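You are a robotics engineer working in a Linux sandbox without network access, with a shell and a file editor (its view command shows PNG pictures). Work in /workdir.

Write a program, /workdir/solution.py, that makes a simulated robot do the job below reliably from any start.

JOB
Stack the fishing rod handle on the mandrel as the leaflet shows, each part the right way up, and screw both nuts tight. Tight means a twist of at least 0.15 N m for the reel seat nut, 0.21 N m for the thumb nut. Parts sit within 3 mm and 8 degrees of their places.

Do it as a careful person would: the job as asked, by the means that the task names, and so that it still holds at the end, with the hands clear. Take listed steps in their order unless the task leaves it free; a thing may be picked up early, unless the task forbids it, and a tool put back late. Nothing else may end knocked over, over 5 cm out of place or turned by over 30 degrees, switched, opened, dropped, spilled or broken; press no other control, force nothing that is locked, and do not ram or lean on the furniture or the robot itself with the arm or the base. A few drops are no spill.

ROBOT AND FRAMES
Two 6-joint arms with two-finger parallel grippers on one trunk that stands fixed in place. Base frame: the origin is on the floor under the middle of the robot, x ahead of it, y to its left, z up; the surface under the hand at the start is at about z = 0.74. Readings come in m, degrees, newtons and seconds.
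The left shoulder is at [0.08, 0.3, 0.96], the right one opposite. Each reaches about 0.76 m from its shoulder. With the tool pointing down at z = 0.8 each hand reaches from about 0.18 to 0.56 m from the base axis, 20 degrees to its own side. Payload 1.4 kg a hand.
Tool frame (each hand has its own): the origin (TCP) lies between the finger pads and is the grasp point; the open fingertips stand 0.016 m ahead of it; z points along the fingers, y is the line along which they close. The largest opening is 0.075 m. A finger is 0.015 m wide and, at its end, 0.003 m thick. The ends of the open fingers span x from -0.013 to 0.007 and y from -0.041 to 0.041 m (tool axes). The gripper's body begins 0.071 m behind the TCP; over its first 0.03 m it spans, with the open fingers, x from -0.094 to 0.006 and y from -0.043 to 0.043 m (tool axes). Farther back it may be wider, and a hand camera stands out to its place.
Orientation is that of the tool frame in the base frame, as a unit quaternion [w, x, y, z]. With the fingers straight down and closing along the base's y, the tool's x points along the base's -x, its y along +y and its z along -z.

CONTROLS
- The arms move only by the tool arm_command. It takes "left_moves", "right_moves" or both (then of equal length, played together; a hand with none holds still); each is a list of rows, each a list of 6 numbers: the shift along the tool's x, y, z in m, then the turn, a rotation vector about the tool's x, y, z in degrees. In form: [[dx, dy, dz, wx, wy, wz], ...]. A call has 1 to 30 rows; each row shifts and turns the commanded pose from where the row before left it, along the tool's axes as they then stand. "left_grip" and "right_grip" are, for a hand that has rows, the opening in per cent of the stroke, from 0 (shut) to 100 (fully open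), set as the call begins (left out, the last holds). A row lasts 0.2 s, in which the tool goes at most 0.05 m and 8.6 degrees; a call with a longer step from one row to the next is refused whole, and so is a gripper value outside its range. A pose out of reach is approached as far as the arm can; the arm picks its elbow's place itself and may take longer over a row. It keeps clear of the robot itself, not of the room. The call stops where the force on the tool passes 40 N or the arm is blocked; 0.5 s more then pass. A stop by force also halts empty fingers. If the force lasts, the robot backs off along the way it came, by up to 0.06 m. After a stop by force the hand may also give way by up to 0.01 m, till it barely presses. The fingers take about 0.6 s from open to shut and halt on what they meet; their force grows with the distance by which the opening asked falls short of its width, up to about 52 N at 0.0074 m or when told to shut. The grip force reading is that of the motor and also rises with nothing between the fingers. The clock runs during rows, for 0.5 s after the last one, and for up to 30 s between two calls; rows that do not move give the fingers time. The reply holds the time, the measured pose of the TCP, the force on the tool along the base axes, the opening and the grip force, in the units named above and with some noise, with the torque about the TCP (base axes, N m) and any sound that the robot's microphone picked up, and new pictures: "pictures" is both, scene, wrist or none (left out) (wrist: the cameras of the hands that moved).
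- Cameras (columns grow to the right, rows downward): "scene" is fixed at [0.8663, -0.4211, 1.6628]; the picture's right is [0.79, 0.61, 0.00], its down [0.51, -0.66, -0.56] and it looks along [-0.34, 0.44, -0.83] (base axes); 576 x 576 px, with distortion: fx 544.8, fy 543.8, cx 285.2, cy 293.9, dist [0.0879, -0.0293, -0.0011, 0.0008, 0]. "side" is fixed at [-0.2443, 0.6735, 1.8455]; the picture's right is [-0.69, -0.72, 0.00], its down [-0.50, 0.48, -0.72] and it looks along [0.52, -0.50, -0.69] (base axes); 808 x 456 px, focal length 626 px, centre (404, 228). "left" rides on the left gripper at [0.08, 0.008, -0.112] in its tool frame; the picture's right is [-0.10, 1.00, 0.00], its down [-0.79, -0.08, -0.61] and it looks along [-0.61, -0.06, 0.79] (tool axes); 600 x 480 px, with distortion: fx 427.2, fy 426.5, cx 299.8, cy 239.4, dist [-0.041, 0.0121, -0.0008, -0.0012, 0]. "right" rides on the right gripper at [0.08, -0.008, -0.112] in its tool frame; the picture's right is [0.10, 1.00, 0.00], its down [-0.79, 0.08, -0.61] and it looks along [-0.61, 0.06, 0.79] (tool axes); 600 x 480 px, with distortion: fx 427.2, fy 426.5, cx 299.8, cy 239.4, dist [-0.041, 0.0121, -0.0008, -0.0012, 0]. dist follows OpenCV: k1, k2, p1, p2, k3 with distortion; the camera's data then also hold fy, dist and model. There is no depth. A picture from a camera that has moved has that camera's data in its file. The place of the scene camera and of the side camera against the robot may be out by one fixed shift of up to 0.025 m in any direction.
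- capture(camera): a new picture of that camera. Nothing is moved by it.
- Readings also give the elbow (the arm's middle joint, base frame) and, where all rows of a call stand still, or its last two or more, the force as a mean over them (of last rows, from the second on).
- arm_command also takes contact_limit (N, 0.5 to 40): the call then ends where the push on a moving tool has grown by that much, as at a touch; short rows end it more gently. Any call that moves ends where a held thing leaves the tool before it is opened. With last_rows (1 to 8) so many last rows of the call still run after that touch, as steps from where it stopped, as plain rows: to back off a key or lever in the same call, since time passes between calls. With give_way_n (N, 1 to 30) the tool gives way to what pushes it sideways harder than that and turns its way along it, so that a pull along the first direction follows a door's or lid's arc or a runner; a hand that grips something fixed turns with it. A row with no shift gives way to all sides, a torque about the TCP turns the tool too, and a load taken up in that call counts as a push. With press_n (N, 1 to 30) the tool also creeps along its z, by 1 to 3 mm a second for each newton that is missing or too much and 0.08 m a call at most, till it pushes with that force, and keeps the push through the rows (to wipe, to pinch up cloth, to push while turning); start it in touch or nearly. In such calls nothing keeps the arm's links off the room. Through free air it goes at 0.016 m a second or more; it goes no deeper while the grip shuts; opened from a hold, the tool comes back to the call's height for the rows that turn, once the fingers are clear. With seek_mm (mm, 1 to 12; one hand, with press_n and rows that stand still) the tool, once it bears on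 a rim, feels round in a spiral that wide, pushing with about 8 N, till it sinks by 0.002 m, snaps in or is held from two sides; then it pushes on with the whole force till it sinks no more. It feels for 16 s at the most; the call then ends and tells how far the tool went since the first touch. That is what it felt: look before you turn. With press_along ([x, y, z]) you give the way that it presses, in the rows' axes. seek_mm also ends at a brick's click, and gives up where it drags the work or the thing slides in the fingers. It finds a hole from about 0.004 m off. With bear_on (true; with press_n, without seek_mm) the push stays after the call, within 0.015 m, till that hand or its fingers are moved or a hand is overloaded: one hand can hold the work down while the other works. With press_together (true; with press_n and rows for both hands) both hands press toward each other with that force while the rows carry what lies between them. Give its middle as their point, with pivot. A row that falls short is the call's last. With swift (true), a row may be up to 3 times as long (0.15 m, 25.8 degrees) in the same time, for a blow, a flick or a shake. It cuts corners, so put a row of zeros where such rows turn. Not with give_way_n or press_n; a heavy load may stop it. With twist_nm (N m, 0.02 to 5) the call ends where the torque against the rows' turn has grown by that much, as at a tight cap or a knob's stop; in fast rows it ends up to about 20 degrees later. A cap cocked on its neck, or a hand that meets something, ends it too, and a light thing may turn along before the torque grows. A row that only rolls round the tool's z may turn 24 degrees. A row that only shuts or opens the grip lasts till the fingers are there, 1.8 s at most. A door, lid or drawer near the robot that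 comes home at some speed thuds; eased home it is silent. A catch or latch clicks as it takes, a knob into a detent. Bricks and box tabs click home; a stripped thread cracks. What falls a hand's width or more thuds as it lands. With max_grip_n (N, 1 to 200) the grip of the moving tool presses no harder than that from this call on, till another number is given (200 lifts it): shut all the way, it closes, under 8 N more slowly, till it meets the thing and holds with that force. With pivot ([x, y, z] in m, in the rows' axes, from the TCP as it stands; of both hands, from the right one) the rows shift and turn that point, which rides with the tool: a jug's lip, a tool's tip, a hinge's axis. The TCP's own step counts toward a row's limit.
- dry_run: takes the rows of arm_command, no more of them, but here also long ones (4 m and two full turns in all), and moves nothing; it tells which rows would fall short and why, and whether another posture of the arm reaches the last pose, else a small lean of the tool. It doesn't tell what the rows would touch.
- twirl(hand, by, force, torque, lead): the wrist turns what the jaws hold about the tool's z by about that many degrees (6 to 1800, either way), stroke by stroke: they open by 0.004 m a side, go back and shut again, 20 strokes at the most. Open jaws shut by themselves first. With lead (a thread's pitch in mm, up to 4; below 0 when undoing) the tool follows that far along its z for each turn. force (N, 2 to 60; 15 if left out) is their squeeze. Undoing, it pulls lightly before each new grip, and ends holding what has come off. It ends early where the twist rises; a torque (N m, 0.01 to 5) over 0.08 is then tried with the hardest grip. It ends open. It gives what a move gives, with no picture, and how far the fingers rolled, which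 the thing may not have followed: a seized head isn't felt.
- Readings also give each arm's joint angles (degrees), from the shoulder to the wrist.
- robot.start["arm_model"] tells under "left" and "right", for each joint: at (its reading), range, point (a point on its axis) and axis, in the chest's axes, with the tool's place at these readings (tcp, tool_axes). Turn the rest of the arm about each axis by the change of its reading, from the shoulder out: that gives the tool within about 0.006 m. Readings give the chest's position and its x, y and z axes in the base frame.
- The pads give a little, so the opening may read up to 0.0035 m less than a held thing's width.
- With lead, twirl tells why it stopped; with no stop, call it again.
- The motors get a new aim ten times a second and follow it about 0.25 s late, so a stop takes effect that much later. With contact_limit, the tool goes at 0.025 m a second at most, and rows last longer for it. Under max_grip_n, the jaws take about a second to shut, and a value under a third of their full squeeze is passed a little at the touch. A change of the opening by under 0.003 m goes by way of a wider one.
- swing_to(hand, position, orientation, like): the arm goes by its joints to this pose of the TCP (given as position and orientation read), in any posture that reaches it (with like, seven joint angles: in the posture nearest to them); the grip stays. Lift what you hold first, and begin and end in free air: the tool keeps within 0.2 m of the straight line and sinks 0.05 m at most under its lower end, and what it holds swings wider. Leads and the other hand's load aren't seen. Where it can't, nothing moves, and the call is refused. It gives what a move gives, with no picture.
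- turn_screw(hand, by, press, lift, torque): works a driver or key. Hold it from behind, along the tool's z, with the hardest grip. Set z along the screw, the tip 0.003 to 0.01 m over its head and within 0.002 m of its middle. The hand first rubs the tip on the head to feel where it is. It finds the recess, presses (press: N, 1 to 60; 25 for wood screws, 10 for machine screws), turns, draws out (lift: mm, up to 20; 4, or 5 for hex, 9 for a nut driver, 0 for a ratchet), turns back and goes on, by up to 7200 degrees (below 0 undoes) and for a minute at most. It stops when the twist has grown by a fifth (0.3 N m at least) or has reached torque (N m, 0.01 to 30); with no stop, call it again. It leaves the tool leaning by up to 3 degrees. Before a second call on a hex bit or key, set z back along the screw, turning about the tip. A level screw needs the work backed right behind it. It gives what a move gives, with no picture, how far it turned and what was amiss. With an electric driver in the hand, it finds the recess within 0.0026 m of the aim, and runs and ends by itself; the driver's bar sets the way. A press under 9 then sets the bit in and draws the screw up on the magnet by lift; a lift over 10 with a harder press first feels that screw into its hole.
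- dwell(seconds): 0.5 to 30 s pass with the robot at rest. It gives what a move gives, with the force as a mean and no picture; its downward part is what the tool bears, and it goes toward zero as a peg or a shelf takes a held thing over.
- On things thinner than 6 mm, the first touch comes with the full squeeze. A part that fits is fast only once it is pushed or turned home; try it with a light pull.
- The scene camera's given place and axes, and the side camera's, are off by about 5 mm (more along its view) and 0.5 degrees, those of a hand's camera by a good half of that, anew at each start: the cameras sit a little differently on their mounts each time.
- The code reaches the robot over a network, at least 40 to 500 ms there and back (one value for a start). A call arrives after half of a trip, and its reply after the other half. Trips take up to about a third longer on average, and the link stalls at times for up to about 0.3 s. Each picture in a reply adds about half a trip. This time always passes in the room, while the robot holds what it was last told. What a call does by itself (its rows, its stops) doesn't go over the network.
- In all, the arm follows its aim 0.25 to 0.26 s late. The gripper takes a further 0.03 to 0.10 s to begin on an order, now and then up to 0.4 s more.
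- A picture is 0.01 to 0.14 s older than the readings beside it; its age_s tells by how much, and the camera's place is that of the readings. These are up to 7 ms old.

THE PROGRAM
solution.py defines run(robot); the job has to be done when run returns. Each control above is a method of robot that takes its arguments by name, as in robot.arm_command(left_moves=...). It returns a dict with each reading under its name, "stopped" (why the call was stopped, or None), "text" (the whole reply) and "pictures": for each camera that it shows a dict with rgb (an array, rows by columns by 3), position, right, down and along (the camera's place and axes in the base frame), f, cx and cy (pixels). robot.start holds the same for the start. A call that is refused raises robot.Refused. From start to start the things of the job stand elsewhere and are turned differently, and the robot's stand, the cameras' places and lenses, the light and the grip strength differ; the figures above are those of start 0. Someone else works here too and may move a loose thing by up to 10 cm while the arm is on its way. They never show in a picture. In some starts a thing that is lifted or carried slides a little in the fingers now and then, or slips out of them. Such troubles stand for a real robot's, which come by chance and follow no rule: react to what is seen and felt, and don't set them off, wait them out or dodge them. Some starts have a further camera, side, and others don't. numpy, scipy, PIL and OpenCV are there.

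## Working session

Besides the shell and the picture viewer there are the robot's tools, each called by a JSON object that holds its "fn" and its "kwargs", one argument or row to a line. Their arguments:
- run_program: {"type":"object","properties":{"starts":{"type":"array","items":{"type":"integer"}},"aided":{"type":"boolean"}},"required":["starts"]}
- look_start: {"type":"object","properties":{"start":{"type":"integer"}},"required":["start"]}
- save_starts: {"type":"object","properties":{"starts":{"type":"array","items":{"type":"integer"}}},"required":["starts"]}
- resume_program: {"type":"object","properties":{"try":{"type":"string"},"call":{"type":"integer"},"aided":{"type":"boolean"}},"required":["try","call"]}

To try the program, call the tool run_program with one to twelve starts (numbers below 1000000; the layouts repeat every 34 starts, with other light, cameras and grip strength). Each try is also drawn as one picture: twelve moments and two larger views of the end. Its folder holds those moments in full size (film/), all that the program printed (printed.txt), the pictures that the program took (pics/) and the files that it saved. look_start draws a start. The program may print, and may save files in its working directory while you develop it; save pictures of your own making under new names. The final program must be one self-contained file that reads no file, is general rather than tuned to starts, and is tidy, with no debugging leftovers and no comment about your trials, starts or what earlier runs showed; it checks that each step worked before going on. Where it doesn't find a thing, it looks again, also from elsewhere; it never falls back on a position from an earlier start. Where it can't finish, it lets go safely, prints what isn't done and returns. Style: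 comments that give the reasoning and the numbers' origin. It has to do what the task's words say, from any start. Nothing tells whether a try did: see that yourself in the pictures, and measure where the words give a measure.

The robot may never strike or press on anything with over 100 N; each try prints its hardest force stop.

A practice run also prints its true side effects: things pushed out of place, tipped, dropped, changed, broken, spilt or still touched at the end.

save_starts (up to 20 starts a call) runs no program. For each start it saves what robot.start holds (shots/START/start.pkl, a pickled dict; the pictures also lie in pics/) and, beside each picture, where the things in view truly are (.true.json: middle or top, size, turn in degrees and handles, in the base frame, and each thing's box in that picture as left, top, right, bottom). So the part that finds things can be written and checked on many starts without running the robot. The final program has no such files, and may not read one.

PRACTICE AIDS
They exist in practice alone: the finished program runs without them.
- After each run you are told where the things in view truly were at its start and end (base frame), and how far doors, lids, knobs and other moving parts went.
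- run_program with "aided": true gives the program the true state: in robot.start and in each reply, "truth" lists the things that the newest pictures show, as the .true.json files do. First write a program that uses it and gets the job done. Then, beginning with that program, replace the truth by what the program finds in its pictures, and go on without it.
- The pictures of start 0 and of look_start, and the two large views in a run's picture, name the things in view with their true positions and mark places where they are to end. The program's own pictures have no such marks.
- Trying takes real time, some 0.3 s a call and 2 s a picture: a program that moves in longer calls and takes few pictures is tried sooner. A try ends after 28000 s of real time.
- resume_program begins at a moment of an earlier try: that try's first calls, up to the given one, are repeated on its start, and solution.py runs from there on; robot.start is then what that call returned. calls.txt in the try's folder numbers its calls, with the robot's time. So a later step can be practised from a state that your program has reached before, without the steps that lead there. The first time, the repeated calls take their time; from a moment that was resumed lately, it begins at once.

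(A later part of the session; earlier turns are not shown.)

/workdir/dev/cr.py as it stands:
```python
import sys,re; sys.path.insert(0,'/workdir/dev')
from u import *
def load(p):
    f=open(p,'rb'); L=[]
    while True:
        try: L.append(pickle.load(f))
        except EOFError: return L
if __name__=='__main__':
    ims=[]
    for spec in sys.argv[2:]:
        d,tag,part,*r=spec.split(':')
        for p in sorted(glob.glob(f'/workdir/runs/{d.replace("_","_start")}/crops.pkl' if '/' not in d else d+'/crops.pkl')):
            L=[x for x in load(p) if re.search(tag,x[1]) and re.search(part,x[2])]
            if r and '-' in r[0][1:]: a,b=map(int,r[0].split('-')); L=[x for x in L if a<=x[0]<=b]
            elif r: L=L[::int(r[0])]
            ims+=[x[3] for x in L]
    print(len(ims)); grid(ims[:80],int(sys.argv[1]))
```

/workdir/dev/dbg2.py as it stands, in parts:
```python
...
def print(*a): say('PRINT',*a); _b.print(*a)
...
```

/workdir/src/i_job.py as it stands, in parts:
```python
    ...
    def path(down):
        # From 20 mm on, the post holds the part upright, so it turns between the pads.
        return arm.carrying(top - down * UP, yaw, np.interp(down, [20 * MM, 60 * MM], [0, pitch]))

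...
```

```bash
cd /workdir && cat runs/018_start4/out.txt
```

```text
(0.4, 0.3, 0.83, 0, 36) {'stopped': None, 'text': 'every row is in reach', 'every row is in reach': '', 'truth': [{'name': 'butt cap', 'centre': [0.371, 0.242, 0.758], 'size': [0.03, 0.029, 0.018], 'yaw': -66.0, 'tilt': 0, 'foot_top_z': [0.749, 0.767]}, {'name': 'dark burl ring', 'centre': [0.4, 0.397, 0.755], 'size': [0.029, 0.028, 0.013], 'yaw': -66.0, 'tilt': 0, 'foot_top_z': [0.749, 0.762]}, {'name': 'cork ring', 'centre': [0.345, 0.301, 0.762], 'size': [0.029, 0.028, 0.025], 'yaw': -66.0, 'tilt': 0, 'foot_top_z': [0.749, 0.774]}, {'name': 'green burl ring', 'centre': [0.453, 0.278, 0.755], 'size': [0.029, 0.028, 0.013], 'yaw': -66.0, 'tilt': 0, 'foot_top_z': [0.749, 0.762]}, {'name': 'cork ring', 'centre': [0.318, 0.36, 0.762], 'size': [0.029, 0.028, 0.025], 'yaw': -66.0, 'tilt': 0, 'foot_top_z': [0.749, 0.774]}, {'name': 'red burl ring', 'centre': [0.427, 0.337, 0.755], 'size': [0.029, 0.028, 0.013], 'yaw': -66.0, 'tilt': 0, 'foot_top_z': [0.749, 0.762]}, {'name': 'trim ring', 'centre': [0.425, -0.203, 0.753], 'size': [0.029, 0.028, 0.008], 'yaw': -94.0, 'tilt': 0, 'foot_top_z': [0.749, 0.757]}, {'name': 'reel seat', 'centre': [0.51, -0.274, 0.793], 'size': [0.025, 0.024, 0.088], 'yaw': -94.0, 'tilt': 0, 'foot_top_z': [0.749, 0.837]}, {'name': 'wooden insert', 'centre': [0.39, 0.042, 0.759], 'size': [0.024, 0.022, 0.038], 'yaw': -81.0, 'tilt': 0, 'foot_top_z': [0.74, 0.778]}, {'name': 'sliding hood', 'centre': [0.42, -0.268, 0.755], 'size': [0.027, 0.026, 0.013], 'yaw': -94.0, 'tilt': 0, 'foot_top_z': [0.749, 0.762]}, {'name': 'cushion ring', 'centre': [0.486, -0.142, 0.759], 'size': [0.024, 0.023, 0.004], 'yaw': -94.0, 'tilt': 0, 'foot_top_z': [0.757, 0.761]}, {'name': 'tapered foregrip', 'centre':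 [0.386, 0.319, 0.764], 'size': [0.028, 0.026, 0.03], 'yaw': -66.0, 'tilt': 0, 'foot_top_z': [0.749, 0.779]}, {'name': 'winding check', 'centre': [0.47, -0.206, 0.753], 'size': [0.02, 0.019, 0.009], 'yaw': -94.0, 'tilt': 0, 'foot_top_z': [0.749, 0.758]}, {'name': 'clamp washer', 'centre': [0.429, -0.138, 0.758], 'size': [0.024, 0.023, 0.002], 'yaw': -94.0, 'tilt': 0, 'foot_top_z': [0.757, 0.759]}, {'name': 'reel seat nut', 'centre': [0.518, -0.209, 0.754], 'size': [0.026, 0.024, 0.011], 'yaw': -94.0, 'tilt': 0, 'foot_top_z': [0.749, 0.76]}, {'name': 'thumb nut', 'centre': [0.403, -0.003, 0.747], 'size': [0.03, 0.03, 0.014], 'yaw': -91.0, 'tilt': 0, 'foot_top_z': [0.74, 0.754]}], 'pictures': {}}
(0.4, 0.3, 0.83, 0, 36) {'stopped': None, 'text': 'every row is in reach', 'every row is in reach': '', 'truth': [{'name': 'butt cap', 'centre': [0.371, 0.242, 0.758], 'size': [0.03, 0.029, 0.018], 'yaw': -66.0, 'tilt': 0, 'foot_top_z': [0.749, 0.767]}, {'name': 'dark burl ring', 'centre': [0.4, 0.397, 0.755], 'size': [0.029, 0.028, 0.013], 'yaw': -66.0, 'tilt': 0, 'foot_top_z': [0.749, 0.762]}, {'name': 'cork ring', 'centre': [0.345, 0.301, 0.762], 'size': [0.029, 0.028, 0.025], 'yaw': -66.0, 'tilt': 0, 'foot_top_z': [0.749, 0.774]}, {'name': 'green burl ring', 'centre': [0.453, 0.278, 0.755], 'size': [0.029, 0.028, 0.013], 'yaw': -66.0, 'tilt': 0, 'foot_top_z': [0.749, 0.762]}, {'name': 'cork ring', 'centre': [0.318, 0.36, 0.762], 'size': [0.029, 0.028, 0.025], 'yaw': -66.0, 'tilt': 0, 'foot_top_z': [0.749, 0.774]}, {'name': 'red burl ring', 'centre': [0.427, 0.337, 0.755], 'size': [0.029, 0.028, 0.013], 'yaw': -66.0, 'tilt': 0, 'foot_top_z': [0.749, 0.762]}, {'name': 'trim ring', 'centre': [0.425, -0.203, 0.753], 'size': [0.029, 0.028, 0.008], 'yaw': -94.0, 'tilt': 0, 'foot_top_z':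 [0.749, 0.757]}, {'name': 'reel seat', 'centre': [0.51, -0.274, 0.793], 'size': [0.025, 0.024, 0.088], 'yaw': -94.0, 'tilt': 0, 'foot_top_z': [0.749, 0.837]}, {'name': 'wooden insert', 'centre': [0.39, 0.042, 0.759], 'size': [0.024, 0.022, 0.038], 'yaw': -81.0, 'tilt': 0, 'foot_top_z': [0.74, 0.778]}, {'name': 'sliding hood', 'centre': [0.42, -0.268, 0.755], 'size': [0.027, 0.026, 0.013], 'yaw': -94.0, 'tilt': 0, 'foot_top_z': [0.749, 0.762]}, {'name': 'cushion ring', 'centre': [0.486, -0.142, 0.759], 'size': [0.024, 0.023, 0.004], 'yaw': -94.0, 'tilt': 0, 'foot_top_z': [0.757, 0.761]}, {'name': 'tapered foregrip', 'centre': [0.386, 0.319, 0.764], 'size': [0.028, 0.026, 0.03], 'yaw': -66.0, 'tilt': 0, 'foot_top_z': [0.749, 0.779]}, {'name': 'winding check', 'centre': [0.47, -0.206, 0.753], 'size': [0.02, 0.019, 0.009], 'yaw': -94.0, 'tilt': 0, 'foot_top_z': [0.749, 0.758]}, {'name': 'clamp washer', 'centre': [0.429, -0.138, 0.758], 'size': [0.024, 0.023, 0.002], 'yaw': -94.0, 'tilt': 0, 'foot_top_z': [0.757, 0.759]}, {'name': 'reel seat nut', 'centre': [0.518, -0.209, 0.754], 'size': [0.026, 0.024, 0.011], 'yaw': -94.0, 'tilt': 0, 'foot_top_z': [0.749, 0.76]}, {'name': 'thumb nut', 'centre': [0.403, -0.003, 0.747], 'size': [0.03, 0.03, 0.014], 'yaw': -91.0, 'tilt': 0, 'foot_top_z': [0.74, 0.754]}], 'pictures': {}}
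(0.29, 0.3, 0.827, -8, 36) {'stopped': None, 'text': 'every row is in reach', 'every row is in reach': '', 'truth': [{'name': 'butt cap', 'centre': [0.371, 0.242, 0.758], 'size': [0.03, 0.029, 0.018], 'yaw': -66.0, 'tilt': 0, 'foot_top_z': [0.749, 0.767]}, {'name': 'dark burl ring', 'centre': [0.4, 0.397, 0.755], 'size': [0.029, 0.028, 0.013], 'yaw': -66.0, 'tilt': 0, 'foot_top_z': [0.749, 0.762]}, {'name': 'cork ring', 'centre': [0.345, 0.301, 0.762], 'size': [0.029, 0.028, 0.025], 'yaw': -66.0, 'tilt': 0, 'foot_top_z': [0.749, 0.774]}, {'name': 'green burl ring', 'centre': [0.453, 0.278, 0.755], 'size': [0.029, 0.028, 0.013], 'yaw': -66.0, 'tilt': 0, 'foot_top_z': [0.749, 0.762]}, {'name': 'cork ring', 'centre': [0.318, 0.36, 0.762], 'size': [0.029, 0.028, 0.025], 'yaw': -66.0, 'tilt': 0, 'foot_top_z': [0.749, 0.774]}, {'name': 'red burl ring', 'centre': [0.427, 0.337, 0.755], 'size': [0.029, 0.028, 0.013], 'yaw': -66.0, 'tilt': 0, 'foot_top_z': [0.749, 0.762]}, {'name': 'trim ring', 'centre': [0.425, -0.203, 0.753], 'size': [0.029, 0.028, 0.008], 'yaw': -94.0, 'tilt': 0, 'foot_top_z': [0.749, 0.757]}, {'name': 'reel seat', 'centre': [0.51, -0.274, 0.793], 'size': [0.025, 0.024, 0.088], 'yaw': -94.0, 'tilt': 0, 'foot_top_z': [0.749, 0.837]}, {'name': 'wooden insert', 'centre': [0.39, 0.042, 0.759], 'size': [0.024, 0.022, 0.038], 'yaw': -81.0, 'tilt': 0, 'foot_top_z': [0.74, 0.778]}, {'name': 'sliding hood', 'centre': [0.42, -0.268, 0.755], 'size': [0.027, 0.026, 0.013], 'yaw': -94.0, 'tilt': 0, 'foot_top_z': [0.749, 0.762]}, {'name': 'cushion ring', 'centre': [0.486, -0.142, 0.759], 'size': [0.024, 0.023, 0.004], 'yaw': -94.0, 'tilt': 0, 'foot_top_z': [0.757, 0.761]}, {'name': 'tapered foregrip', 'centre': [0.386, 0.319, 0.764], 'size': [0.028, 0.026, 0.03], 'yaw': -66.0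, 'tilt': 0, 'foot_top_z': [0.749, 0.779]}, {'name': 'winding check', 'centre': [0.47, -0.206, 0.753], 'size': [0.02, 0.019, 0.009], 'yaw': -94.0, 'tilt': 0, 'foot_top_z': [0.749, 0.758]}, {'name': 'clamp washer', 'centre': [0.429, -0.138, 0.758], 'size': [0.024, 0.023, 0.002], 'yaw': -94.0, 'tilt': 0, 'foot_top_z': [0.757, 0.759]}, {'name': 'reel seat nut', 'centre': [0.518, -0.209, 0.754], 'size': [0.026, 0.024, 0.011], 'yaw': -94.0, 'tilt': 0, 'foot_top_z': [0.749, 0.76]}, {'name': 'thumb nut', 'centre': [0.403, -0.003, 0.747], 'size': [0.03, 0.03, 0.014], 'yaw': -91.0, 'tilt': 0, 'foot_top_z': [0.74, 0.754]}], 'pictures': {}}
(0.29, 0.3, 0.827, -8, 36) {'stopped': None, 'text': 'every row is in reach', 'every row is in reach': '', 'truth': [{'name': 'butt cap', 'centre': [0.371, 0.242, 0.758], 'size': [0.03, 0.029, 0.018], 'yaw': -66.0, 'tilt': 0, 'foot_top_z': [0.749, 0.767]}, {'name': 'dark burl ring', 'centre': [0.4, 0.397, 0.755], 'size': [0.029, 0.028, 0.013], 'yaw': -66.0, 'tilt': 0, 'foot_top_z': [0.749, 0.762]}, {'name': 'cork ring', 'centre': [0.345, 0.301, 0.762], 'size': [0.029, 0.028, 0.025], 'yaw': -66.0, 'tilt': 0, 'foot_top_z': [0.749, 0.774]}, {'name': 'green burl ring', 'centre': [0.453, 0.278, 0.755], 'size': [0.029, 0.028, 0.013], 'yaw': -66.0, 'tilt': 0, 'foot_top_z': [0.749, 0.762]}, {'name': 'cork ring', 'centre': [0.318, 0.36, 0.762], 'size': [0.029, 0.028, 0.025], 'yaw': -66.0, 'tilt': 0, 'foot_top_z': [0.749, 0.774]}, {'name': 'red burl ring', 'centre': [0.427, 0.337, 0.755], 'size': [0.029, 0.028, 0.013], 'yaw': -66.0, 'tilt': 0, 'foot_top_z': [0.749, 0.762]}, {'name': 'trim ring', 'centre': [0.425, -0.203, 0.753], 'size': [0.029, 0.028, 0.008], 'yaw': -94.0, 'tilt': 0, 'foot_top_z': [0.749, 0.757]}, {'name': 'reel seat', 'centre': [0.51, -0.274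, 0.793], 'size': [0.025, 0.024, 0.088], 'yaw': -94.0, 'tilt': 0, 'foot_top_z': [0.749, 0.837]}, {'name': 'wooden insert', 'centre': [0.39, 0.042, 0.759], 'size': [0.024, 0.022, 0.038], 'yaw': -81.0, 'tilt': 0, 'foot_top_z': [0.74, 0.778]}, {'name': 'sliding hood', 'centre': [0.42, -0.268, 0.755], 'size': [0.027, 0.026, 0.013], 'yaw': -94.0, 'tilt': 0, 'foot_top_z': [0.749, 0.762]}, {'name': 'cushion ring', 'centre': [0.486, -0.142, 0.759], 'size': [0.024, 0.023, 0.004], 'yaw': -94.0, 'tilt': 0, 'foot_top_z': [0.757, 0.761]}, {'name': 'tapered foregrip', 'centre': [0.386, 0.319, 0.764], 'size': [0.028, 0.026, 0.03], 'yaw': -66.0, 'tilt': 0, 'foot_top_z': [0.749, 0.779]}, {'name': 'winding check', 'centre': [0.47, -0.206, 0.753], 'size': [0.02, 0.019, 0.009], 'yaw': -94.0, 'tilt': 0, 'foot_top_z': [0.749, 0.758]}, {'name': 'clamp washer', 'centre': [0.429, -0.138, 0.758], 'size': [0.024, 0.023, 0.002], 'yaw': -94.0, 'tilt': 0, 'foot_top_z': [0.757, 0.759]}, {'name': 'reel seat nut', 'centre': [0.518, -0.209, 0.754], 'size': [0.026, 0.024, 0.011], 'yaw': -94.0, 'tilt': 0, 'foot_top_z': [0.749, 0.76]}, {'name': 'thumb nut', 'centre': [0.403, -0.003, 0.747], 'size': [0.03, 0.03, 0.014], 'yaw': -91.0, 'tilt': 0, 'foot_top_z': [0.74, 0.754]}], 'pictures': {}}
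(0.25, 0.3, 0.827, -8, 36) {'stopped': None, 'text': "left hand would fall short: row 2 (row 2: the arm would meet the robot's body; short by 0.007 m and 1.0 degrees; another posture of the arm reaches the last pose)", 'left hand would fall short': "row 2 (row 2: the arm would meet the robot's body; short by 0.007 m and 1.0 degrees; another posture of the arm reaches the last pose)", 'truth': [{'name': 'butt cap', 'centre': [0.371, 0.242, 0.758], 'size': [0.03, 0.029, 0.018], 'yaw': -66.0, 'tilt': 0, 'foot_top_z': [0.749, 0.767]}, {'name': 'dark burl ring', 'centre': [0.4, 0.397, 0.755], 'size': [0.029, 0.028, 0.013], 'yaw': -66.0, 'tilt': 0, 'foot_top_z': [0.749, 0.762]}, {'name': 'cork ring', 'centre': [0.345, 0.301, 0.762], 'size': [0.029, 0.028, 0.025], 'yaw': -66.0, 'tilt': 0, 'foot_top_z': [0.749, 0.774]}, {'name': 'green burl ring', 'centre': [0.453, 0.278, 0.755], 'size': [0.029, 0.028, 0.013], 'yaw': -66.0, 'tilt': 0, 'foot_top_z': [0.749, 0.762]}, {'name': 'cork ring', 'centre': [0.318, 0.36, 0.762], 'size': [0.029, 0.028, 0.025], 'yaw': -66.0, 'tilt': 0, 'foot_top_z': [0.749, 0.774]}, {'name': 'red burl ring', 'centre': [0.427, 0.337, 0.755], 'size': [0.029, 0.028, 0.013], 'yaw': -66.0, 'tilt': 0, 'foot_top_z': [0.749, 0.762]}, {'name': 'trim ring', 'centre': [0.425, -0.203, 0.753], 'size': [0.029, 0.028, 0.008], 'yaw': -94.0, 'tilt': 0, 'foot_top_z': [0.749, 0.757]}, {'name': 'reel seat', 'centre': [0.51, -0.274, 0.793], 'size': [0.025, 0.024, 0.088], 'yaw': -94.0, 'tilt': 0, 'foot_top_z': [0.749, 0.837]}, {'name': 'wooden insert', 'centre': [0.39, 0.042, 0.759], 'size': [0.024, 0.022, 0.038], 'yaw': -81.0, 'tilt': 0, 'foot_top_z': [0.74, 0.778]}, {'name': 'sliding hood', 'centre': [0.42, -0.268, 0.755], 'size': [0.027, 0.026, 0.013], 'yaw': -94.0, 'tilt': 0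, 'foot_top_z': [0.749, 0.762]}, {'name': 'cushion ring', 'centre': [0.486, -0.142, 0.759], 'size': [0.024, 0.023, 0.004], 'yaw': -94.0, 'tilt': 0, 'foot_top_z': [0.757, 0.761]}, {'name': 'tapered foregrip', 'centre': [0.386, 0.319, 0.764], 'size': [0.028, 0.026, 0.03], 'yaw': -66.0, 'tilt': 0, 'foot_top_z': [0.749, 0.779]}, {'name': 'winding check', 'centre': [0.47, -0.206, 0.753], 'size': [0.02, 0.019, 0.009], 'yaw': -94.0, 'tilt': 0, 'foot_top_z': [0.749, 0.758]}, {'name': 'clamp washer', 'centre': [0.429, -0.138, 0.758], 'size': [0.024, 0.023, 0.002], 'yaw': -94.0, 'tilt': 0, 'foot_top_z': [0.757, 0.759]}, {'name': 'reel seat nut', 'centre': [0.518, -0.209, 0.754], 'size': [0.026, 0.024, 0.011], 'yaw': -94.0, 'tilt': 0, 'foot_top_z': [0.749, 0.76]}, {'name': 'thumb nut', 'centre': [0.403, -0.003, 0.747], 'size': [0.03, 0.03, 0.014], 'yaw': -91.0, 'tilt': 0, 'foot_top_z': [0.74, 0.754]}], 'pictures': {}}
(0.25, 0.3, 0.827, -8, 36) {'stopped': None, 'text': "left hand would fall short: row 1 (row 1: the arm would meet the robot's body; short by 0.005 m and 1.0 degrees; no clear posture reaches the last pose from here; it does with the tool turned by [-7.0, 12.0, -6.0] degrees about the base axes)", 'left hand would fall short': "row 1 (row 1: the arm would meet the robot's body; short by 0.005 m and 1.0 degrees; no clear posture reaches the last pose from here; it does with the tool turned by [-7.0, 12.0, -6.0] degrees about the base axes)", 'truth': [{'name': 'butt cap', 'centre': [0.371, 0.242, 0.758], 'size': [0.03, 0.029, 0.018], 'yaw': -66.0, 'tilt': 0, 'foot_top_z': [0.749, 0.767]}, {'name': 'dark burl ring', 'centre': [0.4, 0.397, 0.755], 'size': [0.029, 0.028, 0.013], 'yaw': -66.0, 'tilt': 0, 'foot_top_z': [0.749, 0.762]}, {'name': 'cork ring', 'centre': [0.345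, 0.301, 0.762], 'size': [0.029, 0.028, 0.025], 'yaw': -66.0, 'tilt': 0, 'foot_top_z': [0.749, 0.774]}, {'name': 'green burl ring', 'centre': [0.453, 0.278, 0.755], 'size': [0.029, 0.028, 0.013], 'yaw': -66.0, 'tilt': 0, 'foot_top_z': [0.749, 0.762]}, {'name': 'cork ring', 'centre': [0.318, 0.36, 0.762], 'size': [0.029, 0.028, 0.025], 'yaw': -66.0, 'tilt': 0, 'foot_top_z': [0.749, 0.774]}, {'name': 'red burl ring', 'centre': [0.427, 0.337, 0.755], 'size': [0.029, 0.028, 0.013], 'yaw': -66.0, 'tilt': 0, 'foot_top_z': [0.749, 0.762]}, {'name': 'trim ring', 'centre': [0.425, -0.203, 0.753], 'size': [0.029, 0.028, 0.008], 'yaw': -94.0, 'tilt': 0, 'foot_top_z': [0.749, 0.757]}, {'name': 'reel seat', 'centre': [0.51, -0.274, 0.793], 'size': [0.025, 0.024, 0.088], 'yaw': -94.0, 'tilt': 0, 'foot_top_z': [0.749, 0.837]}, {'name': 'wooden insert', 'centre': [0.39, 0.042, 0.759], 'size': [0.024, 0.022, 0.038], 'yaw': -81.0, 'tilt': 0, 'foot_top_z': [0.74, 0.778]}, {'name': 'sliding hood', 'centre': [0.42, -0.268, 0.755], 'size': [0.027, 0.026, 0.013], 'yaw': -94.0, 'tilt': 0, 'foot_top_z': [0.749, 0.762]}, {'name': 'cushion ring', 'centre': [0.486, -0.142, 0.759], 'size': [0.024, 0.023, 0.004], 'yaw': -94.0, 'tilt': 0, 'foot_top_z': [0.757, 0.761]}, {'name': 'tapered foregrip', 'centre': [0.386, 0.319, 0.764], 'size': [0.028, 0.026, 0.03], 'yaw': -66.0, 'tilt': 0, 'foot_top_z': [0.749, 0.779]}, {'name': 'winding check', 'centre': [0.47, -0.206, 0.753], 'size': [0.02, 0.019, 0.009], 'yaw': -94.0, 'tilt': 0, 'foot_top_z': [0.749, 0.758]}, {'name': 'clamp washer', 'centre': [0.429, -0.138, 0.758], 'size': [0.024, 0.023, 0.002], 'yaw': -94.0, 'tilt': 0, 'foot_top_z': [0.757, 0.759]}, {'name': 'reel seat nut', 'centre': [0.518, -0.209, 0.754], 'size': [0.026, 0.024, 0.011], 'yaw': -94.0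, 'tilt': 0, 'foot_top_z': [0.749, 0.76]}, {'name': 'thumb nut', 'centre': [0.403, -0.003, 0.747], 'size': [0.03, 0.03, 0.014], 'yaw': -91.0, 'tilt': 0, 'foot_top_z': [0.74, 0.754]}], 'pictures': {}}
(0.95, 0.3, 0.827, -8, 36) {'stopped': None, 'text': 'left hand would fall short: row 2, 3 (row 2: the arm is stretched; short by 0.279 m and 5.0 degrees; another posture of the arm reaches the last pose)', 'left hand would fall short': 'row 2, 3 (row 2: the arm is stretched; short by 0.279 m and 5.0 degrees; another posture of the arm reaches the last pose)', 'truth': [{'name': 'butt cap', 'centre': [0.371, 0.242, 0.758], 'size': [0.03, 0.029, 0.018], 'yaw': -66.0, 'tilt': 0, 'foot_top_z': [0.749, 0.767]}, {'name': 'dark burl ring', 'centre': [0.4, 0.397, 0.755], 'size': [0.029, 0.028, 0.013], 'yaw': -66.0, 'tilt': 0, 'foot_top_z': [0.749, 0.762]}, {'name': 'cork ring', 'centre': [0.345, 0.301, 0.762], 'size': [0.029, 0.028, 0.025], 'yaw': -66.0, 'tilt': 0, 'foot_top_z': [0.749, 0.774]}, {'name': 'green burl ring', 'centre': [0.453, 0.278, 0.755], 'size': [0.029, 0.028, 0.013], 'yaw': -66.0, 'tilt': 0, 'foot_top_z': [0.749, 0.762]}, {'name': 'cork ring', 'centre': [0.318, 0.36, 0.762], 'size': [0.029, 0.028, 0.025], 'yaw': -66.0, 'tilt': 0, 'foot_top_z': [0.749, 0.774]}, {'name': 'red burl ring', 'centre': [0.427, 0.337, 0.755], 'size': [0.029, 0.028, 0.013], 'yaw': -66.0, 'tilt': 0, 'foot_top_z': [0.749, 0.762]}, {'name': 'trim ring', 'centre': [0.425, -0.203, 0.753], 'size': [0.029, 0.028, 0.008], 'yaw': -94.0, 'tilt': 0, 'foot_top_z': [0.749, 0.757]}, {'name': 'reel seat', 'centre': [0.51, -0.274, 0.793], 'size': [0.025, 0.024, 0.088], 'yaw': -94.0, 'tilt': 0, 'foot_top_z': [0.749, 0.837]}, {'name': 'wooden insert', 'centre': [0.39, 0.042, 0.759], 'size': [0.024, 0.022,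 0.038], 'yaw': -81.0, 'tilt': 0, 'foot_top_z': [0.74, 0.778]}, {'name': 'sliding hood', 'centre': [0.42, -0.268, 0.755], 'size': [0.027, 0.026, 0.013], 'yaw': -94.0, 'tilt': 0, 'foot_top_z': [0.749, 0.762]}, {'name': 'cushion ring', 'centre': [0.486, -0.142, 0.759], 'size': [0.024, 0.023, 0.004], 'yaw': -94.0, 'tilt': 0, 'foot_top_z': [0.757, 0.761]}, {'name': 'tapered foregrip', 'centre': [0.386, 0.319, 0.764], 'size': [0.028, 0.026, 0.03], 'yaw': -66.0, 'tilt': 0, 'foot_top_z': [0.749, 0.779]}, {'name': 'winding check', 'centre': [0.47, -0.206, 0.753], 'size': [0.02, 0.019, 0.009], 'yaw': -94.0, 'tilt': 0, 'foot_top_z': [0.749, 0.758]}, {'name': 'clamp washer', 'centre': [0.429, -0.138, 0.758], 'size': [0.024, 0.023, 0.002], 'yaw': -94.0, 'tilt': 0, 'foot_top_z': [0.757, 0.759]}, {'name': 'reel seat nut', 'centre': [0.518, -0.209, 0.754], 'size': [0.026, 0.024, 0.011], 'yaw': -94.0, 'tilt': 0, 'foot_top_z': [0.749, 0.76]}, {'name': 'thumb nut', 'centre': [0.403, -0.003, 0.747], 'size': [0.03, 0.03, 0.014], 'yaw': -91.0, 'tilt': 0, 'foot_top_z': [0.74, 0.754]}], 'pictures': {}}
(0.95, 0.3, 0.827, -8, 36) {'stopped': None, 'text': "left hand would fall short: row 1 (row 1: the arm can't take that pose from this posture; short by 0.373 m and 24.0 degrees; no clear posture reaches the last pose from here)", 'left hand would fall short': "row 1 (row 1: the arm can't take that pose from this posture; short by 0.373 m and 24.0 degrees; no clear posture reaches the last pose from here)", 'truth': [{'name': 'butt cap', 'centre': [0.371, 0.242, 0.758], 'size': [0.03, 0.029, 0.018], 'yaw': -66.0, 'tilt': 0, 'foot_top_z': [0.749, 0.767]}, {'name': 'dark burl ring', 'centre': [0.4, 0.397, 0.755], 'size': [0.029, 0.028, 0.013], 'yaw': -66.0, 'tilt': 0, 'foot_top_z': [0.749, 0.762]},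 {'name': 'cork ring', 'centre': [0.345, 0.301, 0.762], 'size': [0.029, 0.028, 0.025], 'yaw': -66.0, 'tilt': 0, 'foot_top_z': [0.749, 0.774]}, {'name': 'green burl ring', 'centre': [0.453, 0.278, 0.755], 'size': [0.029, 0.028, 0.013], 'yaw': -66.0, 'tilt': 0, 'foot_top_z': [0.749, 0.762]}, {'name': 'cork ring', 'centre': [0.318, 0.36, 0.762], 'size': [0.029, 0.028, 0.025], 'yaw': -66.0, 'tilt': 0, 'foot_top_z': [0.749, 0.774]}, {'name': 'red burl ring', 'centre': [0.427, 0.337, 0.755], 'size': [0.029, 0.028, 0.013], 'yaw': -66.0, 'tilt': 0, 'foot_top_z': [0.749, 0.762]}, {'name': 'trim ring', 'centre': [0.425, -0.203, 0.753], 'size': [0.029, 0.028, 0.008], 'yaw': -94.0, 'tilt': 0, 'foot_top_z': [0.749, 0.757]}, {'name': 'reel seat', 'centre': [0.51, -0.274, 0.793], 'size': [0.025, 0.024, 0.088], 'yaw': -94.0, 'tilt': 0, 'foot_top_z': [0.749, 0.837]}, {'name': 'wooden insert', 'centre': [0.39, 0.042, 0.759], 'size': [0.024, 0.022, 0.038], 'yaw': -81.0, 'tilt': 0, 'foot_top_z': [0.74, 0.778]}, {'name': 'sliding hood', 'centre': [0.42, -0.268, 0.755], 'size': [0.027, 0.026, 0.013], 'yaw': -94.0, 'tilt': 0, 'foot_top_z': [0.749, 0.762]}, {'name': 'cushion ring', 'centre': [0.486, -0.142, 0.759], 'size': [0.024, 0.023, 0.004], 'yaw': -94.0, 'tilt': 0, 'foot_top_z': [0.757, 0.761]}, {'name': 'tapered foregrip', 'centre': [0.386, 0.319, 0.764], 'size': [0.028, 0.026, 0.03], 'yaw': -66.0, 'tilt': 0, 'foot_top_z': [0.749, 0.779]}, {'name': 'winding check', 'centre': [0.47, -0.206, 0.753], 'size': [0.02, 0.019, 0.009], 'yaw': -94.0, 'tilt': 0, 'foot_top_z': [0.749, 0.758]}, {'name': 'clamp washer', 'centre': [0.429, -0.138, 0.758], 'size': [0.024, 0.023, 0.002], 'yaw': -94.0, 'tilt': 0, 'foot_top_z': [0.757, 0.759]}, {'name': 'reel seat nut', 'centre': [0.518, -0.209, 0.754], 'size':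 [0.026, 0.024, 0.011], 'yaw': -94.0, 'tilt': 0, 'foot_top_z': [0.749, 0.76]}, {'name': 'thumb nut', 'centre': [0.403, -0.003, 0.747], 'size': [0.03, 0.03, 0.014], 'yaw': -91.0, 'tilt': 0, 'foot_top_z': [0.74, 0.754]}], 'pictures': {}}
```

```bash
cd /workdir && grep -n -B3 -A4 "out of reach" runs/017_start4/out.txt | cut -c1-330 | head -70; grep -c "out of reach" runs/017_*/out.txt
```

```text
182-  #124 arm t200/621 L9 [306.5 298.5 830.2] F[ 1.3 -0.7 -0.7] Tz0.0 g44.0/0
183-  #125 cap t0/623 left
184-sight 0.97 0.17 [-0.  -1.3 -0.2]
185:  #126 arm t201/624 L5 [307.4 299.  826.6] F[ 0.9 -0.7  1.5] Tz0.01 g44.0/0 left hand out of reach, approached as far as the arm can: row 1 (row 1: the arm would meet the robot's body; short by 0.007 m and 2.0 degrees)
186:  #127 arm t202/625 L3 [307.3 299.  826.6] F[ 0.  -0.5  0.8] Tz0.0 g44.0/0 left hand out of reach, approached as far as the arm can: row 1 (row 1: the arm would meet the robot's body; short by 0.011 m and 4.0 degrees)
187:  #128 arm t203/625 L3 [307.3 299.  826.6] F[ 0.3 -0.4  0.4] Tz0.01 g44.0/0 left hand out of reach, approached as far as the arm can: row 1 (row 1: the arm would meet the robot's body; short by 0.011 m and 4.0 degrees)
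188:  #129 arm t203/626 L3 [307.3 299.  826.6] F[-0.3 -0.4 -0.1] Tz-0.01 g44.0/0 left hand out of reach, approached as far as the arm can: row 1 (row 1: the arm would meet the robot's body; short by 0.011 m and 4.0 degrees)
189-  #130 cap t0/627 left
190-sight 0.96 0.2 [ 0.6  0.5 -0.3]
191-foot [343.6 300.7 748.8] [ 0.1 -1.1 -0.2]
192:  #131 arm t204/628 L2 [307.2 299.  826.5] F[ 0.  -0.3  0.9] Tz0.0 g44.0/0 left hand out of reach, approached as far as the arm can: row 1 (row 1: the arm would meet the robot's body; short by 0.007 m and 0.0 degrees)
193:  #132 arm t205/629 L4 [307.2 299.  826.5] F[-0.4  0.6  0.6] Tz0.01 g44.0/0 left hand out of reach, approached as far as the arm can: row 1 (row 1: the arm would meet the robot's body; short by 0.01 m and 3.0 degrees)
194:  #133 arm t206/630 L4 [307.2 299.  826.5] F[-0.1  0.3 -0.1] Tz-0.03 g44.0/0 left hand out of reach, approached as far as the arm can: row 1 (row 1: the arm would meet the robot's body; short by 0.01 m and 3.0 degrees)
195:  #134 arm t207/631 L4 [307.2 299.  826.5] F[-0.1 -0.1 -0.2] Tz-0.03 g44.0/0 left hand out of reach, approached as far as the arm can: row 1 (row 1: the arm would meet the robot's body; short by 0.01 m and 3.0 degrees)
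196:  #135 arm t207/631 L1 [307.1 299.  826.4] F[-0.4  0.7  1.1] Tz0.02 g44.0/0 left hand out of reach, approached as far as the arm can: row 1 (row 1: the arm would meet the robot's body; short by 0.003 m and 0.0 degrees)
197:  #136 arm t208/632 L4 [307.1 299.  826.4] F[0.2 0.1 0.7] Tz0.02 g44.0/0 left hand out of reach, approached as far as the arm can: row 1 (row 1: the arm would meet the robot's body; short by 0.011 m and 3.0 degrees)
198:  #137 arm t209/632 L4 [307.1 299.  826.4] F[-0.3 -0.3 -0.8] Tz0.02 g44.0/0 left hand out of reach, approached as far as the arm can: row 1 (row 1: the arm would meet the robot's body; short by 0.012 m and 3.0 degrees)
199:  #138 arm t210/633 L4 [307.1 299.  826.4] F[0.  0.3 0. ] Tz0.02 g44.0/0 left hand out of reach, approached as far as the arm can: row 1 (row 1: the arm would meet the robot's body; short by 0.011 m and 3.0 degrees)
200-  #139 arm t212/634 L8 [310.  299.1 931.6] F[-0.1 -0.3 -0.9] Tz-0.06 g44.0/0
201-PRINT cork ring: the fingers don't get down round it
202-== cork ring
203-plan left 18 18 52 0.0
--
205-  #140 arm t213/635 L3 [299.4 289.  890.8] F[0.  0.  0.1] Tz0.0 g44.0/0
206-  #141 cap t0/636 left
207-sight 0.97 0.13 [-1.4  0.1  2. ]
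208:  #142 arm t215/638 L8 [317.2 297.1 827.8] F[-0.2 -0.4  0.2] Tz0.02 g44.0/0 left hand out of reach, approached as far as the arm can: row 7 (row 7: the arm would meet the robot's body; short by 0.011 m and 3.0 degrees)
209-  #143 arm t216/639 L3 [327.3 299.6 798.2] F[ 1.2 -0.6  1.4] Tz0.0 g44.0/0
210-  #144 arm t217/639 L1 [330.4 299.4 790.3] F[-0.3  0.3  1.7] Tz-0.05 g44.0/0
211-  #145 arm t218/640 L1 [332.6 300.1 788. ] F[ 1.  -0.5  1.5] Tz0.01 g44.0/0
212-  #146 cap t0/641 left
--
346-  #229 arm t346/807 L10 [287.7 340.9 830. ] F[ 0.3 -0.1 -1. ] Tz-0.04 g43.6/0
347-  #230 cap t0/808 left
348-sight 0.96 0.13 [-0.3 -2.2  0.4]
349:  #231 arm t347/809 L5 [288.6 341.5 826.6] F[ 0.  -0.2  0.1] Tz0.04 g43.6/0 left hand out of reach, approached as far as the arm can: row 1 (row 1: the arm would meet the robot's body; short by 0.006 m and 2.0 degrees)
350:  #232 arm t347/810 L3 [288.6 341.5 826.5] F[-0.4 -0.3  1.2] Tz-0.01 g43.6/0 left hand out of reach, approached as far as the arm can: row 1 (row 1: the arm would meet the robot's body; short by 0.011 m and 4.0 degrees)
351:  #233 arm t348/811 L3 [288.6 341.5 826.5] F[-1.1 -0.1  1.2] Tz-0.02 g43.6/0 left hand out of reach, approached as far as the arm can: row 1 (row 1: the arm would meet the robot's body; short by 0.011 m and 4.0 degrees)
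352:  #234 arm t349/811 L3 [288.5 341.5 826.5] F[0.  0.9 0.3] Tz0.0 g43.6/0 left hand out of reach, approached as far as the arm can: row 1 (row 1: the arm would meet the robot's body; short by 0.011 m and 4.0 degrees)
353-  #235 cap t0/812 left
354-sight 0.96 0.24 [ 0.7 -0.5 -0.3]
355-foot [317.6 359.1 749.1] [ 0.2 -2.4  0.1]
356:  #236 arm t350/813 L2 [288.4 341.3 825.6] F[0.3 0.5 1. ] Tz0.01 g43.6/0 left hand out of reach, approached as far as the arm can: row 1 (row 1: the arm would meet the robot's body; short by 0.006 m and 0.0 degrees)
357:  #237 arm t351/814 L4 [288.4 341.3 825.6] F[0.1 0.7 0.5] Tz-0.02 g43.6/0 left hand out of reach, approached as far as the arm can: row 1 (row 1: the arm would meet the robot's body; short by 0.009 m and 3.0 degrees)
358:  #238 arm t351/815 L4 [288.3 341.3 825.5] F[ 0.1 -0.2 -0.2] Tz-0.02 g43.6/0 left hand out of reach, approached as far as the arm can: row 1 (row 1: the arm would meet the robot's body; short by 0.009 m and 3.0 degrees)
359:  #239 arm t352/815 L4 [288.3 341.3 825.5] F[-0.3  0.6  0.6] Tz-0.01 g43.6/0 left hand out of reach, approached as far as the arm can: row 1 (row 1: the arm would meet the robot's body; short by 0.01 m and 3.0 degrees)
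360:  #240 arm t353/816 L1 [288.3 341.3 825.5] F[-0.2  0.6  0.2] Tz0.02 g43.6/0 left hand out of reach, approached as far as the arm can: row 1 (row 1: the arm would meet the robot's body; short by 0.003 m and 0.0 degrees)
361:  #241 arm t354/817 L4 [288.3 341.3 825.5] F[0.3 0.1 0.3] Tz0.0 g43.6/0 left hand out of reach, approached as far as the arm can: row 1 (row 1: the arm would meet the robot's body; short by 0.011 m and 3.0 degrees)
362:  #242 arm t354/817 L4 [288.3 341.3 825.5] F[0.4 0.7 1.4] Tz-0.01 g43.6/0 left hand out of reach, approached as far as the arm can: row 1 (row 1: the arm would meet the robot's body; short by 0.011 m and 3.0 degrees)
363:  #243 arm t355/818 L4 [288.3 341.3 825.5] F[-1.2  1.1  1. ] Tz-0.05 g43.6/0 left hand out of reach, approached as far as the arm can: row 1 (row 1: the arm would meet the robot's body; short by 0.011 m and 3.0 degrees)
364-  #244 arm t357/819 L7 [290.4 343.  926.6] F[ 0.4  0.  -0.5] Tz-0.01 g43.6/0
365-PRINT cork ring: the fingers don't get down round it
366-== cork ring
367-plan left -17 -30 52 0.0
--
369-  #245 arm t360/821 L8 [276.4 366.1 883.3] F[-0.2 -0.5 -0.5] Tz-0.02 g43.6/0
370-  #246 cap t0/822 left
371-sight 0.96 0.08 [-2.   2.3  1.4]
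372:  #247 arm t361/824 L8 [289.1 361.6 836.3] F[0.  0.7 0.7] Tz-0.02 g43.6/0 left hand out of reach, approached as far as the arm can: row 5 (row 5: the arm would meet the robot's body; short by 0.004 m and 1.0 degrees)
373:  #248 arm t362/825 L4 [289.1 361.3 834.4] F[-0.6  0.4  0.3] Tz-0.01 g43.6/0 left hand out of reach, approached as far as the arm can: row 1 (row 1: the arm would meet the robot's body; short by 0.009 m and 2.0 degrees)
374:  #249 arm t363/826 L4 [289.  361.3 834.4] F[0.5 0.6 0.2] Tz0.01 g43.6/0 left hand out of reach, approached as far as the arm can: row 1 (row 1: the arm would meet the robot's body; short by 0.009 m and 2.0 degrees)
375:  #250 arm t364/827 L4 [289.  361.2 834.4] F[-0.1  0.1  0.8] Tz-0.01 g43.6/0 left hand out of reach, approached as far as the arm can: row 1 (row 1: the arm would meet the robot's body; short by 0.009 m and 2.0 degrees)
376-  #251 cap t0/828 left
377-sight 0.96 0.08 [ 0.7  0.4 -0.5]
378-foot [316.6 361.3 749.1] [-0.9  2.3 -0. ]
379:  #252 arm t365/829 L2 [289.  361.2 834.4] F[-0.3  0.2  0.4] Tz0.01 g43.6/0 left hand out of reach, approached as far as the arm can: row 1 (row 1: the arm would meet the robot's body; short by 0.007 m and 0.0 degrees)
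380:  #253 arm t366/830 L4 [289.  361.2 834.4] F[-0.1  0.  -0.2] Tz0.02 g43.6/0 left hand out of reach, approached as far as the arm can: row 1 (row 1: the arm would meet the robot's body; short by 0.011 m and 2.0 degrees)
381:  #254 arm t366/830 L4 [289.  361.2 834.3] F[0.2 0.7 1. ] Tz0.0 g43.6/0 left hand out of reach, approached as far as the arm can: row 1 (row 1: the arm would meet the robot's body; short by 0.011 m and 2.0 degrees)
382:  #255 arm t367/831 L4 [289.  361.2 834.3] F[ 0.9 -0.6 -0.2] Tz-0.01 g43.6/0 left hand out of reach, approached as far as the arm can: row 1 (row 1: the arm would meet the robot's body; short by 0.012 m and 2.0 degrees)
383:  #256 arm t368/832 L1 [288.9 361.2 834.3] F[-0.2  0.2 -0.5] Tz-0.03 g43.6/0 left hand out of reach, approached as far as the arm can: row 1 (row 1: the arm would meet the robot's body; short by 0.004 m and 0.0 degrees)
runs/017_start1/out.txt:0
runs/017_start10/out.txt:0
runs/017_start2/out.txt:0
runs/017_start4/out.txt:62
runs/017_start5/out.txt:0
runs/017_start6/out.txt:0
runs/017_start7/out.txt:0
runs/017_start9/out.txt:0
```

View /workdir/runs/017_start4/film.png

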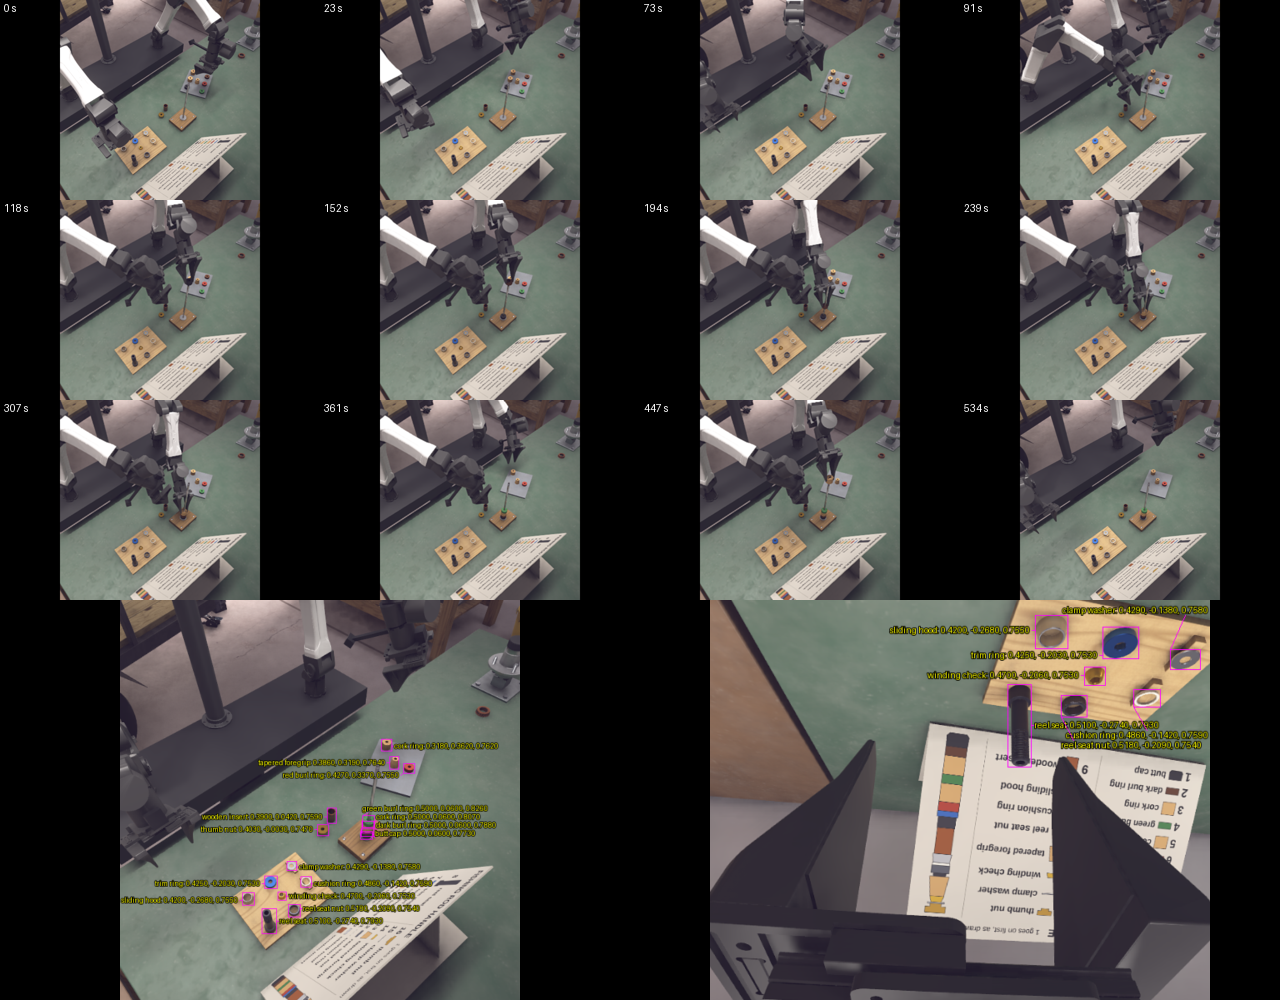

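```bash
cd /workdir && cat dev/core.py dev/u.py | head -60; cat > /tmp/q.py <<'EOF'
import sys; sys.path.insert(0,'/workdir/dev')
from cr import *
from scipy.spatial.transform import Rotation as R
np.set_printoptions(precision=1,suppress=True,linewidth=200)
L=load('/workdir/runs/017_start4/log.pkl')
for n in [123,124,126,140,142,143,144,145,229,231,247,248]:
    name,kw,r=L[n]
    if 'left_position' not in r: continue
    M=R.from_quat(np.roll(r['left_orientation'],-1)).as_matrix()
    print(n,np.array(r['left_position'])*1e3,'tilt %.1f yaw %.1f'%(np.degrees(np.arccos(-M[2,2])),np.degrees(np.arctan2(M[1,2],M[0,2]))),r['left_joint angles'],'cam',(r['left_position']+M@[.08,0,-.112])*1e3,'out' in r['text'])
print(L[0][2]['arm_model']['left'])
EOF
python3 /tmp/q.py; grep -n "^plan\|^==" runs/017_start4/out.txt
```

```text
import sys; sys.path.insert(0,'/workdir/dev')
from u import *
for _f in ['a_head','b_parts','c_view','d_kin','f_find','g_cal']: exec(compile(open(f'/workdir/src/{_f}.py').read(),_f,'exec'))
def draw(view,items,half=None,size=300,centre=None,gain=1.3):
    U=[view.pixels(seen_outline(view,*it[:2],1.5*MM,*it[2:])[0]) for it in items]
    u=U[0][view.contains(U[0])]
    if not len(u): u=np.array([[0,0],[600,480.]])
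    c=(u.min(0)+u.max(0))/2 if centre is None else np.array(centre); half=half or (u.max(0)-u.min(0)).max()*0.7
    k=size/2/half; A=np.array([[-k,0,size/2+k*c[0]],[0,-k,size/2+k*c[1]]])
    im=np.clip(cv2.warpAffine(view.rgb,A,(size,size),flags=cv2.INTER_CUBIC)*gain,0,255).astype(np.uint8)
    for u,col in zip(U,[(255,0,255),(0,255,255),(255,255,0)]*9):
        for p in u@A[:,:2].T+A[:,2]:
            if abs(p).max()<5000: cv2.circle(im,(int(p[0]*16),int(p[1]*16)),10,col,-1,cv2.LINE_AA,4)
    return im
def label(im,t): cv2.putText(im,t,(2,12),0,0.42,(255,255,255),1,cv2.LINE_AA); return im
def load6(s):
    d=f'/workdir/runs/006_start{s}'
    LOG=pickle.load(open(d+'/log.pkl','rb')); st=pickle.load(open(d+'/start.pkl','rb'))
    A={k:Linkage(st,k) for k in('left','right')}; V=[View(A[k],st['pictures'][k]) for k in A]
    for _,k,_,_,r in LOG: A[k].read(r); V.append(View(A[k],r['pictures'][k]))
    E,S=pickle.load(open(f'/workdir/dev/cal{s}.pkl','rb'))
    for a,e in zip(A.values(),E): a.set_errors(e)
    return A,V,S
def readlog(d):
    d=glob.glob(f'/workdir/runs/{d}')[0]; f=open(d+'/log.pkl','rb'); L=[]
    while True:
        try: L.append(pickle.load(f))
        except EOFError: return L
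def pic(r,c): p=dict(r['pictures'][c]); p['rgb']=cv2.imdecode(p['rgb'],1); return p

def load15(s):
    L=readlog(f'015_start{s}'); A={k:Linkage(L[0][2],k) for k in('left','right')}; V=[]
    for i,(n,kw,r) in enumerate(L):
        for a in A.values(): a.read(r)
        for c in r['pictures']:
            if c in A: V.append(View(A[c],pic(r,c))); V[-1].i=i
    return A,V
S15=[1,2,4,5,6,7,9,10,11,12]
def truefeet(s):
    TR=sorted(truth(s),key=lambda t:t['centre'][1]); o={}
    for p in PARTS:
        t=[t for t in TR if t['name']==p.name][0]; TR.remove(t); o[p]=np.array([*t['centre'][:2],p.level])
    o[MANDREL]=np.array([.5,.06,FLANGE_Z]); return o
def cal15(s):
    A,V=load15(s); E,P=pickle.load(open(f'/workdir/dev/c15_{s}.pkl','rb'))
    for a,e in zip(A.values(),E): a.set_errors(e); a.mount=e[6:12]
    return A,V,dict(zip(PARTS+[MANDREL],P))
import json,glob,numpy as np,pickle,cv2
from scipy.optimize import least_squares
from scipy.spatial.transform import Rotation as Ro
from PIL import Image
np.set_printoptions(precision=3,suppress=True,linewidth=200)
def start(s): return pickle.load(open(f'/workdir/shots/{s}/start.pkl','rb'))
def truth(s):
    th={}
    for f in glob.glob(f'/workdir/shots/{s}/pics/*.true.json'):
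        for t in json.load(open(f))['things']: th[(t['name'],tuple(t['centre']))]=t
    return list(th.values())
def proj(p,P):
    R=np.array([p['right'],p['down'],p['along']]).T
124 [306.5 298.5 830.2] tilt 36.4 yaw 9.1 [4.8, -15.2, 0.0, 159.6, 0.0, 98.2, 6.1] cam [176.4 285.1 873. ] True
126 [307.4 299.  826.6] tilt 37.0 yaw 9.1 [4.7, -14.4, 0.0, 160.6, -2.5, 98.3, 6.1] cam [176.9 285.1 868.1] True
140 [299.4 289.  890.8] tilt 22.3 yaw 29.3 [8.3, -11.6, 0.0, 135.6, 38.0, 103.4, 20.3] cam [189.8 251.5 965.1] True
142 [317.2 297.1 827.8] tilt 40.6 yaw 22.1 [10.8, -10.9, 0.0, 159.2, -4.0, 110.8, 19.2] cam [190.1 256.1 861.1] True
143 [327.3 299.6 798.2] tilt 48.8 yaw 20.5 [11.9, 1.5, 0.0, 167.9, -33.3, 113.8, 18.1] cam [196.9 257.7 812. ] True
144 [330.4 299.4 790.3] tilt 51.3 yaw 19.8 [12.3, 7.7, 0.0, 169.9, -44.3, 114.5, 17.2] cam [199.2 258.5 798.1] True
145 [332.6 300.1 788. ] tilt 52.1 yaw 19.7 [12.1, 10.0, 0.0, 170.2, -47.7, 114.5, 17.1] cam [201.5 258.7 793.9] True
229 [287.7 340.9 830. ] tilt 36.9 yaw 39.5 [1.0, -15.6, 0.0, 158.9, 7.1, 112.9, 29.6] cam [182.4 262.8 871.8] True
231 [288.6 341.5 826.6] tilt 37.7 yaw 39.6 [1.2, -14.8, 0.0, 159.8, 4.7, 113.5, 29.5] cam [183.  262.8 866.5] True
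247 [289.1 361.6 836.3] tilt 39.0 yaw -24.7 [-29.9, -12.0, 0.0, 154.7, 12.2, 59.1, -40.2] cam [164.7 407.5 873.4] True
248 [289.1 361.3 834.4] tilt 39.4 yaw -24.2 [-30.0, -12.0, 0.0, 155.5, 10.8, 59.0, -40.2] cam [164.4 407.1 870.5] True
{'at': [0.05, 27.09, 0.0, 92.71, 60.08, 90.15, -0.11], 'range': [[-148.0, 173.0], [-88.0, 118.0], [0.0, 0.0], [2.0, 175.0], [-88.0, 88.0], [2.0, 178.0], [-118.0, 118.0]], 'point': [[0.06, 0.3, -0.0409], [0.08, 0.3, 0.0], [0.08, 0.3, 0.0], [0.2002, 0.2999, 0.235], [0.4426, 0.2997, 0.1654], [0.4823, 0.2997, 0.0914], [0.4429, 0.2998, 0.0561]], 'axis': [[0.0, 0.0, -1.0], [0.0008, 1.0, 0.0], [0.0, 0.0, 0.0], [0.0008, 1.0, 0.0], [0.0008, 1.0, 0.0], [1.0, -0.0008, 0.0021], [-0.0021, -0.0026, 1.0]], 'slides': [False, False, False, False, False, False, False], 'tcp': [0.3991, 0.3002, -0.075], 'tool_axes': [[-1.0, 0.0027, -0.0021], [0.0027, 1.0, 0.0026], [0.0021, 0.0026, -1.0]]}
68:== butt cap
69:plan left 1 12 52 0.0
110:== dark burl ring
111:plan left 10 -6 52 0.0
179:== cork ring
180:plan left 6 6 52 0.0
202:== cork ring
203:plan left 18 18 52 0.0
306:== green burl ring
307:plan left -3 0 52 0.0
343:== cork ring
344:plan left 37 24 52 0.0
366:== cork ring
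367:plan left -17 -30 52 0.0
389:== cork ring
390:plan left 49 36 52 0.0
511:== cork ring
512:plan left -5 -18 49 0.0
534:== cork ring
535:plan left -29 -42 52 0.0
```

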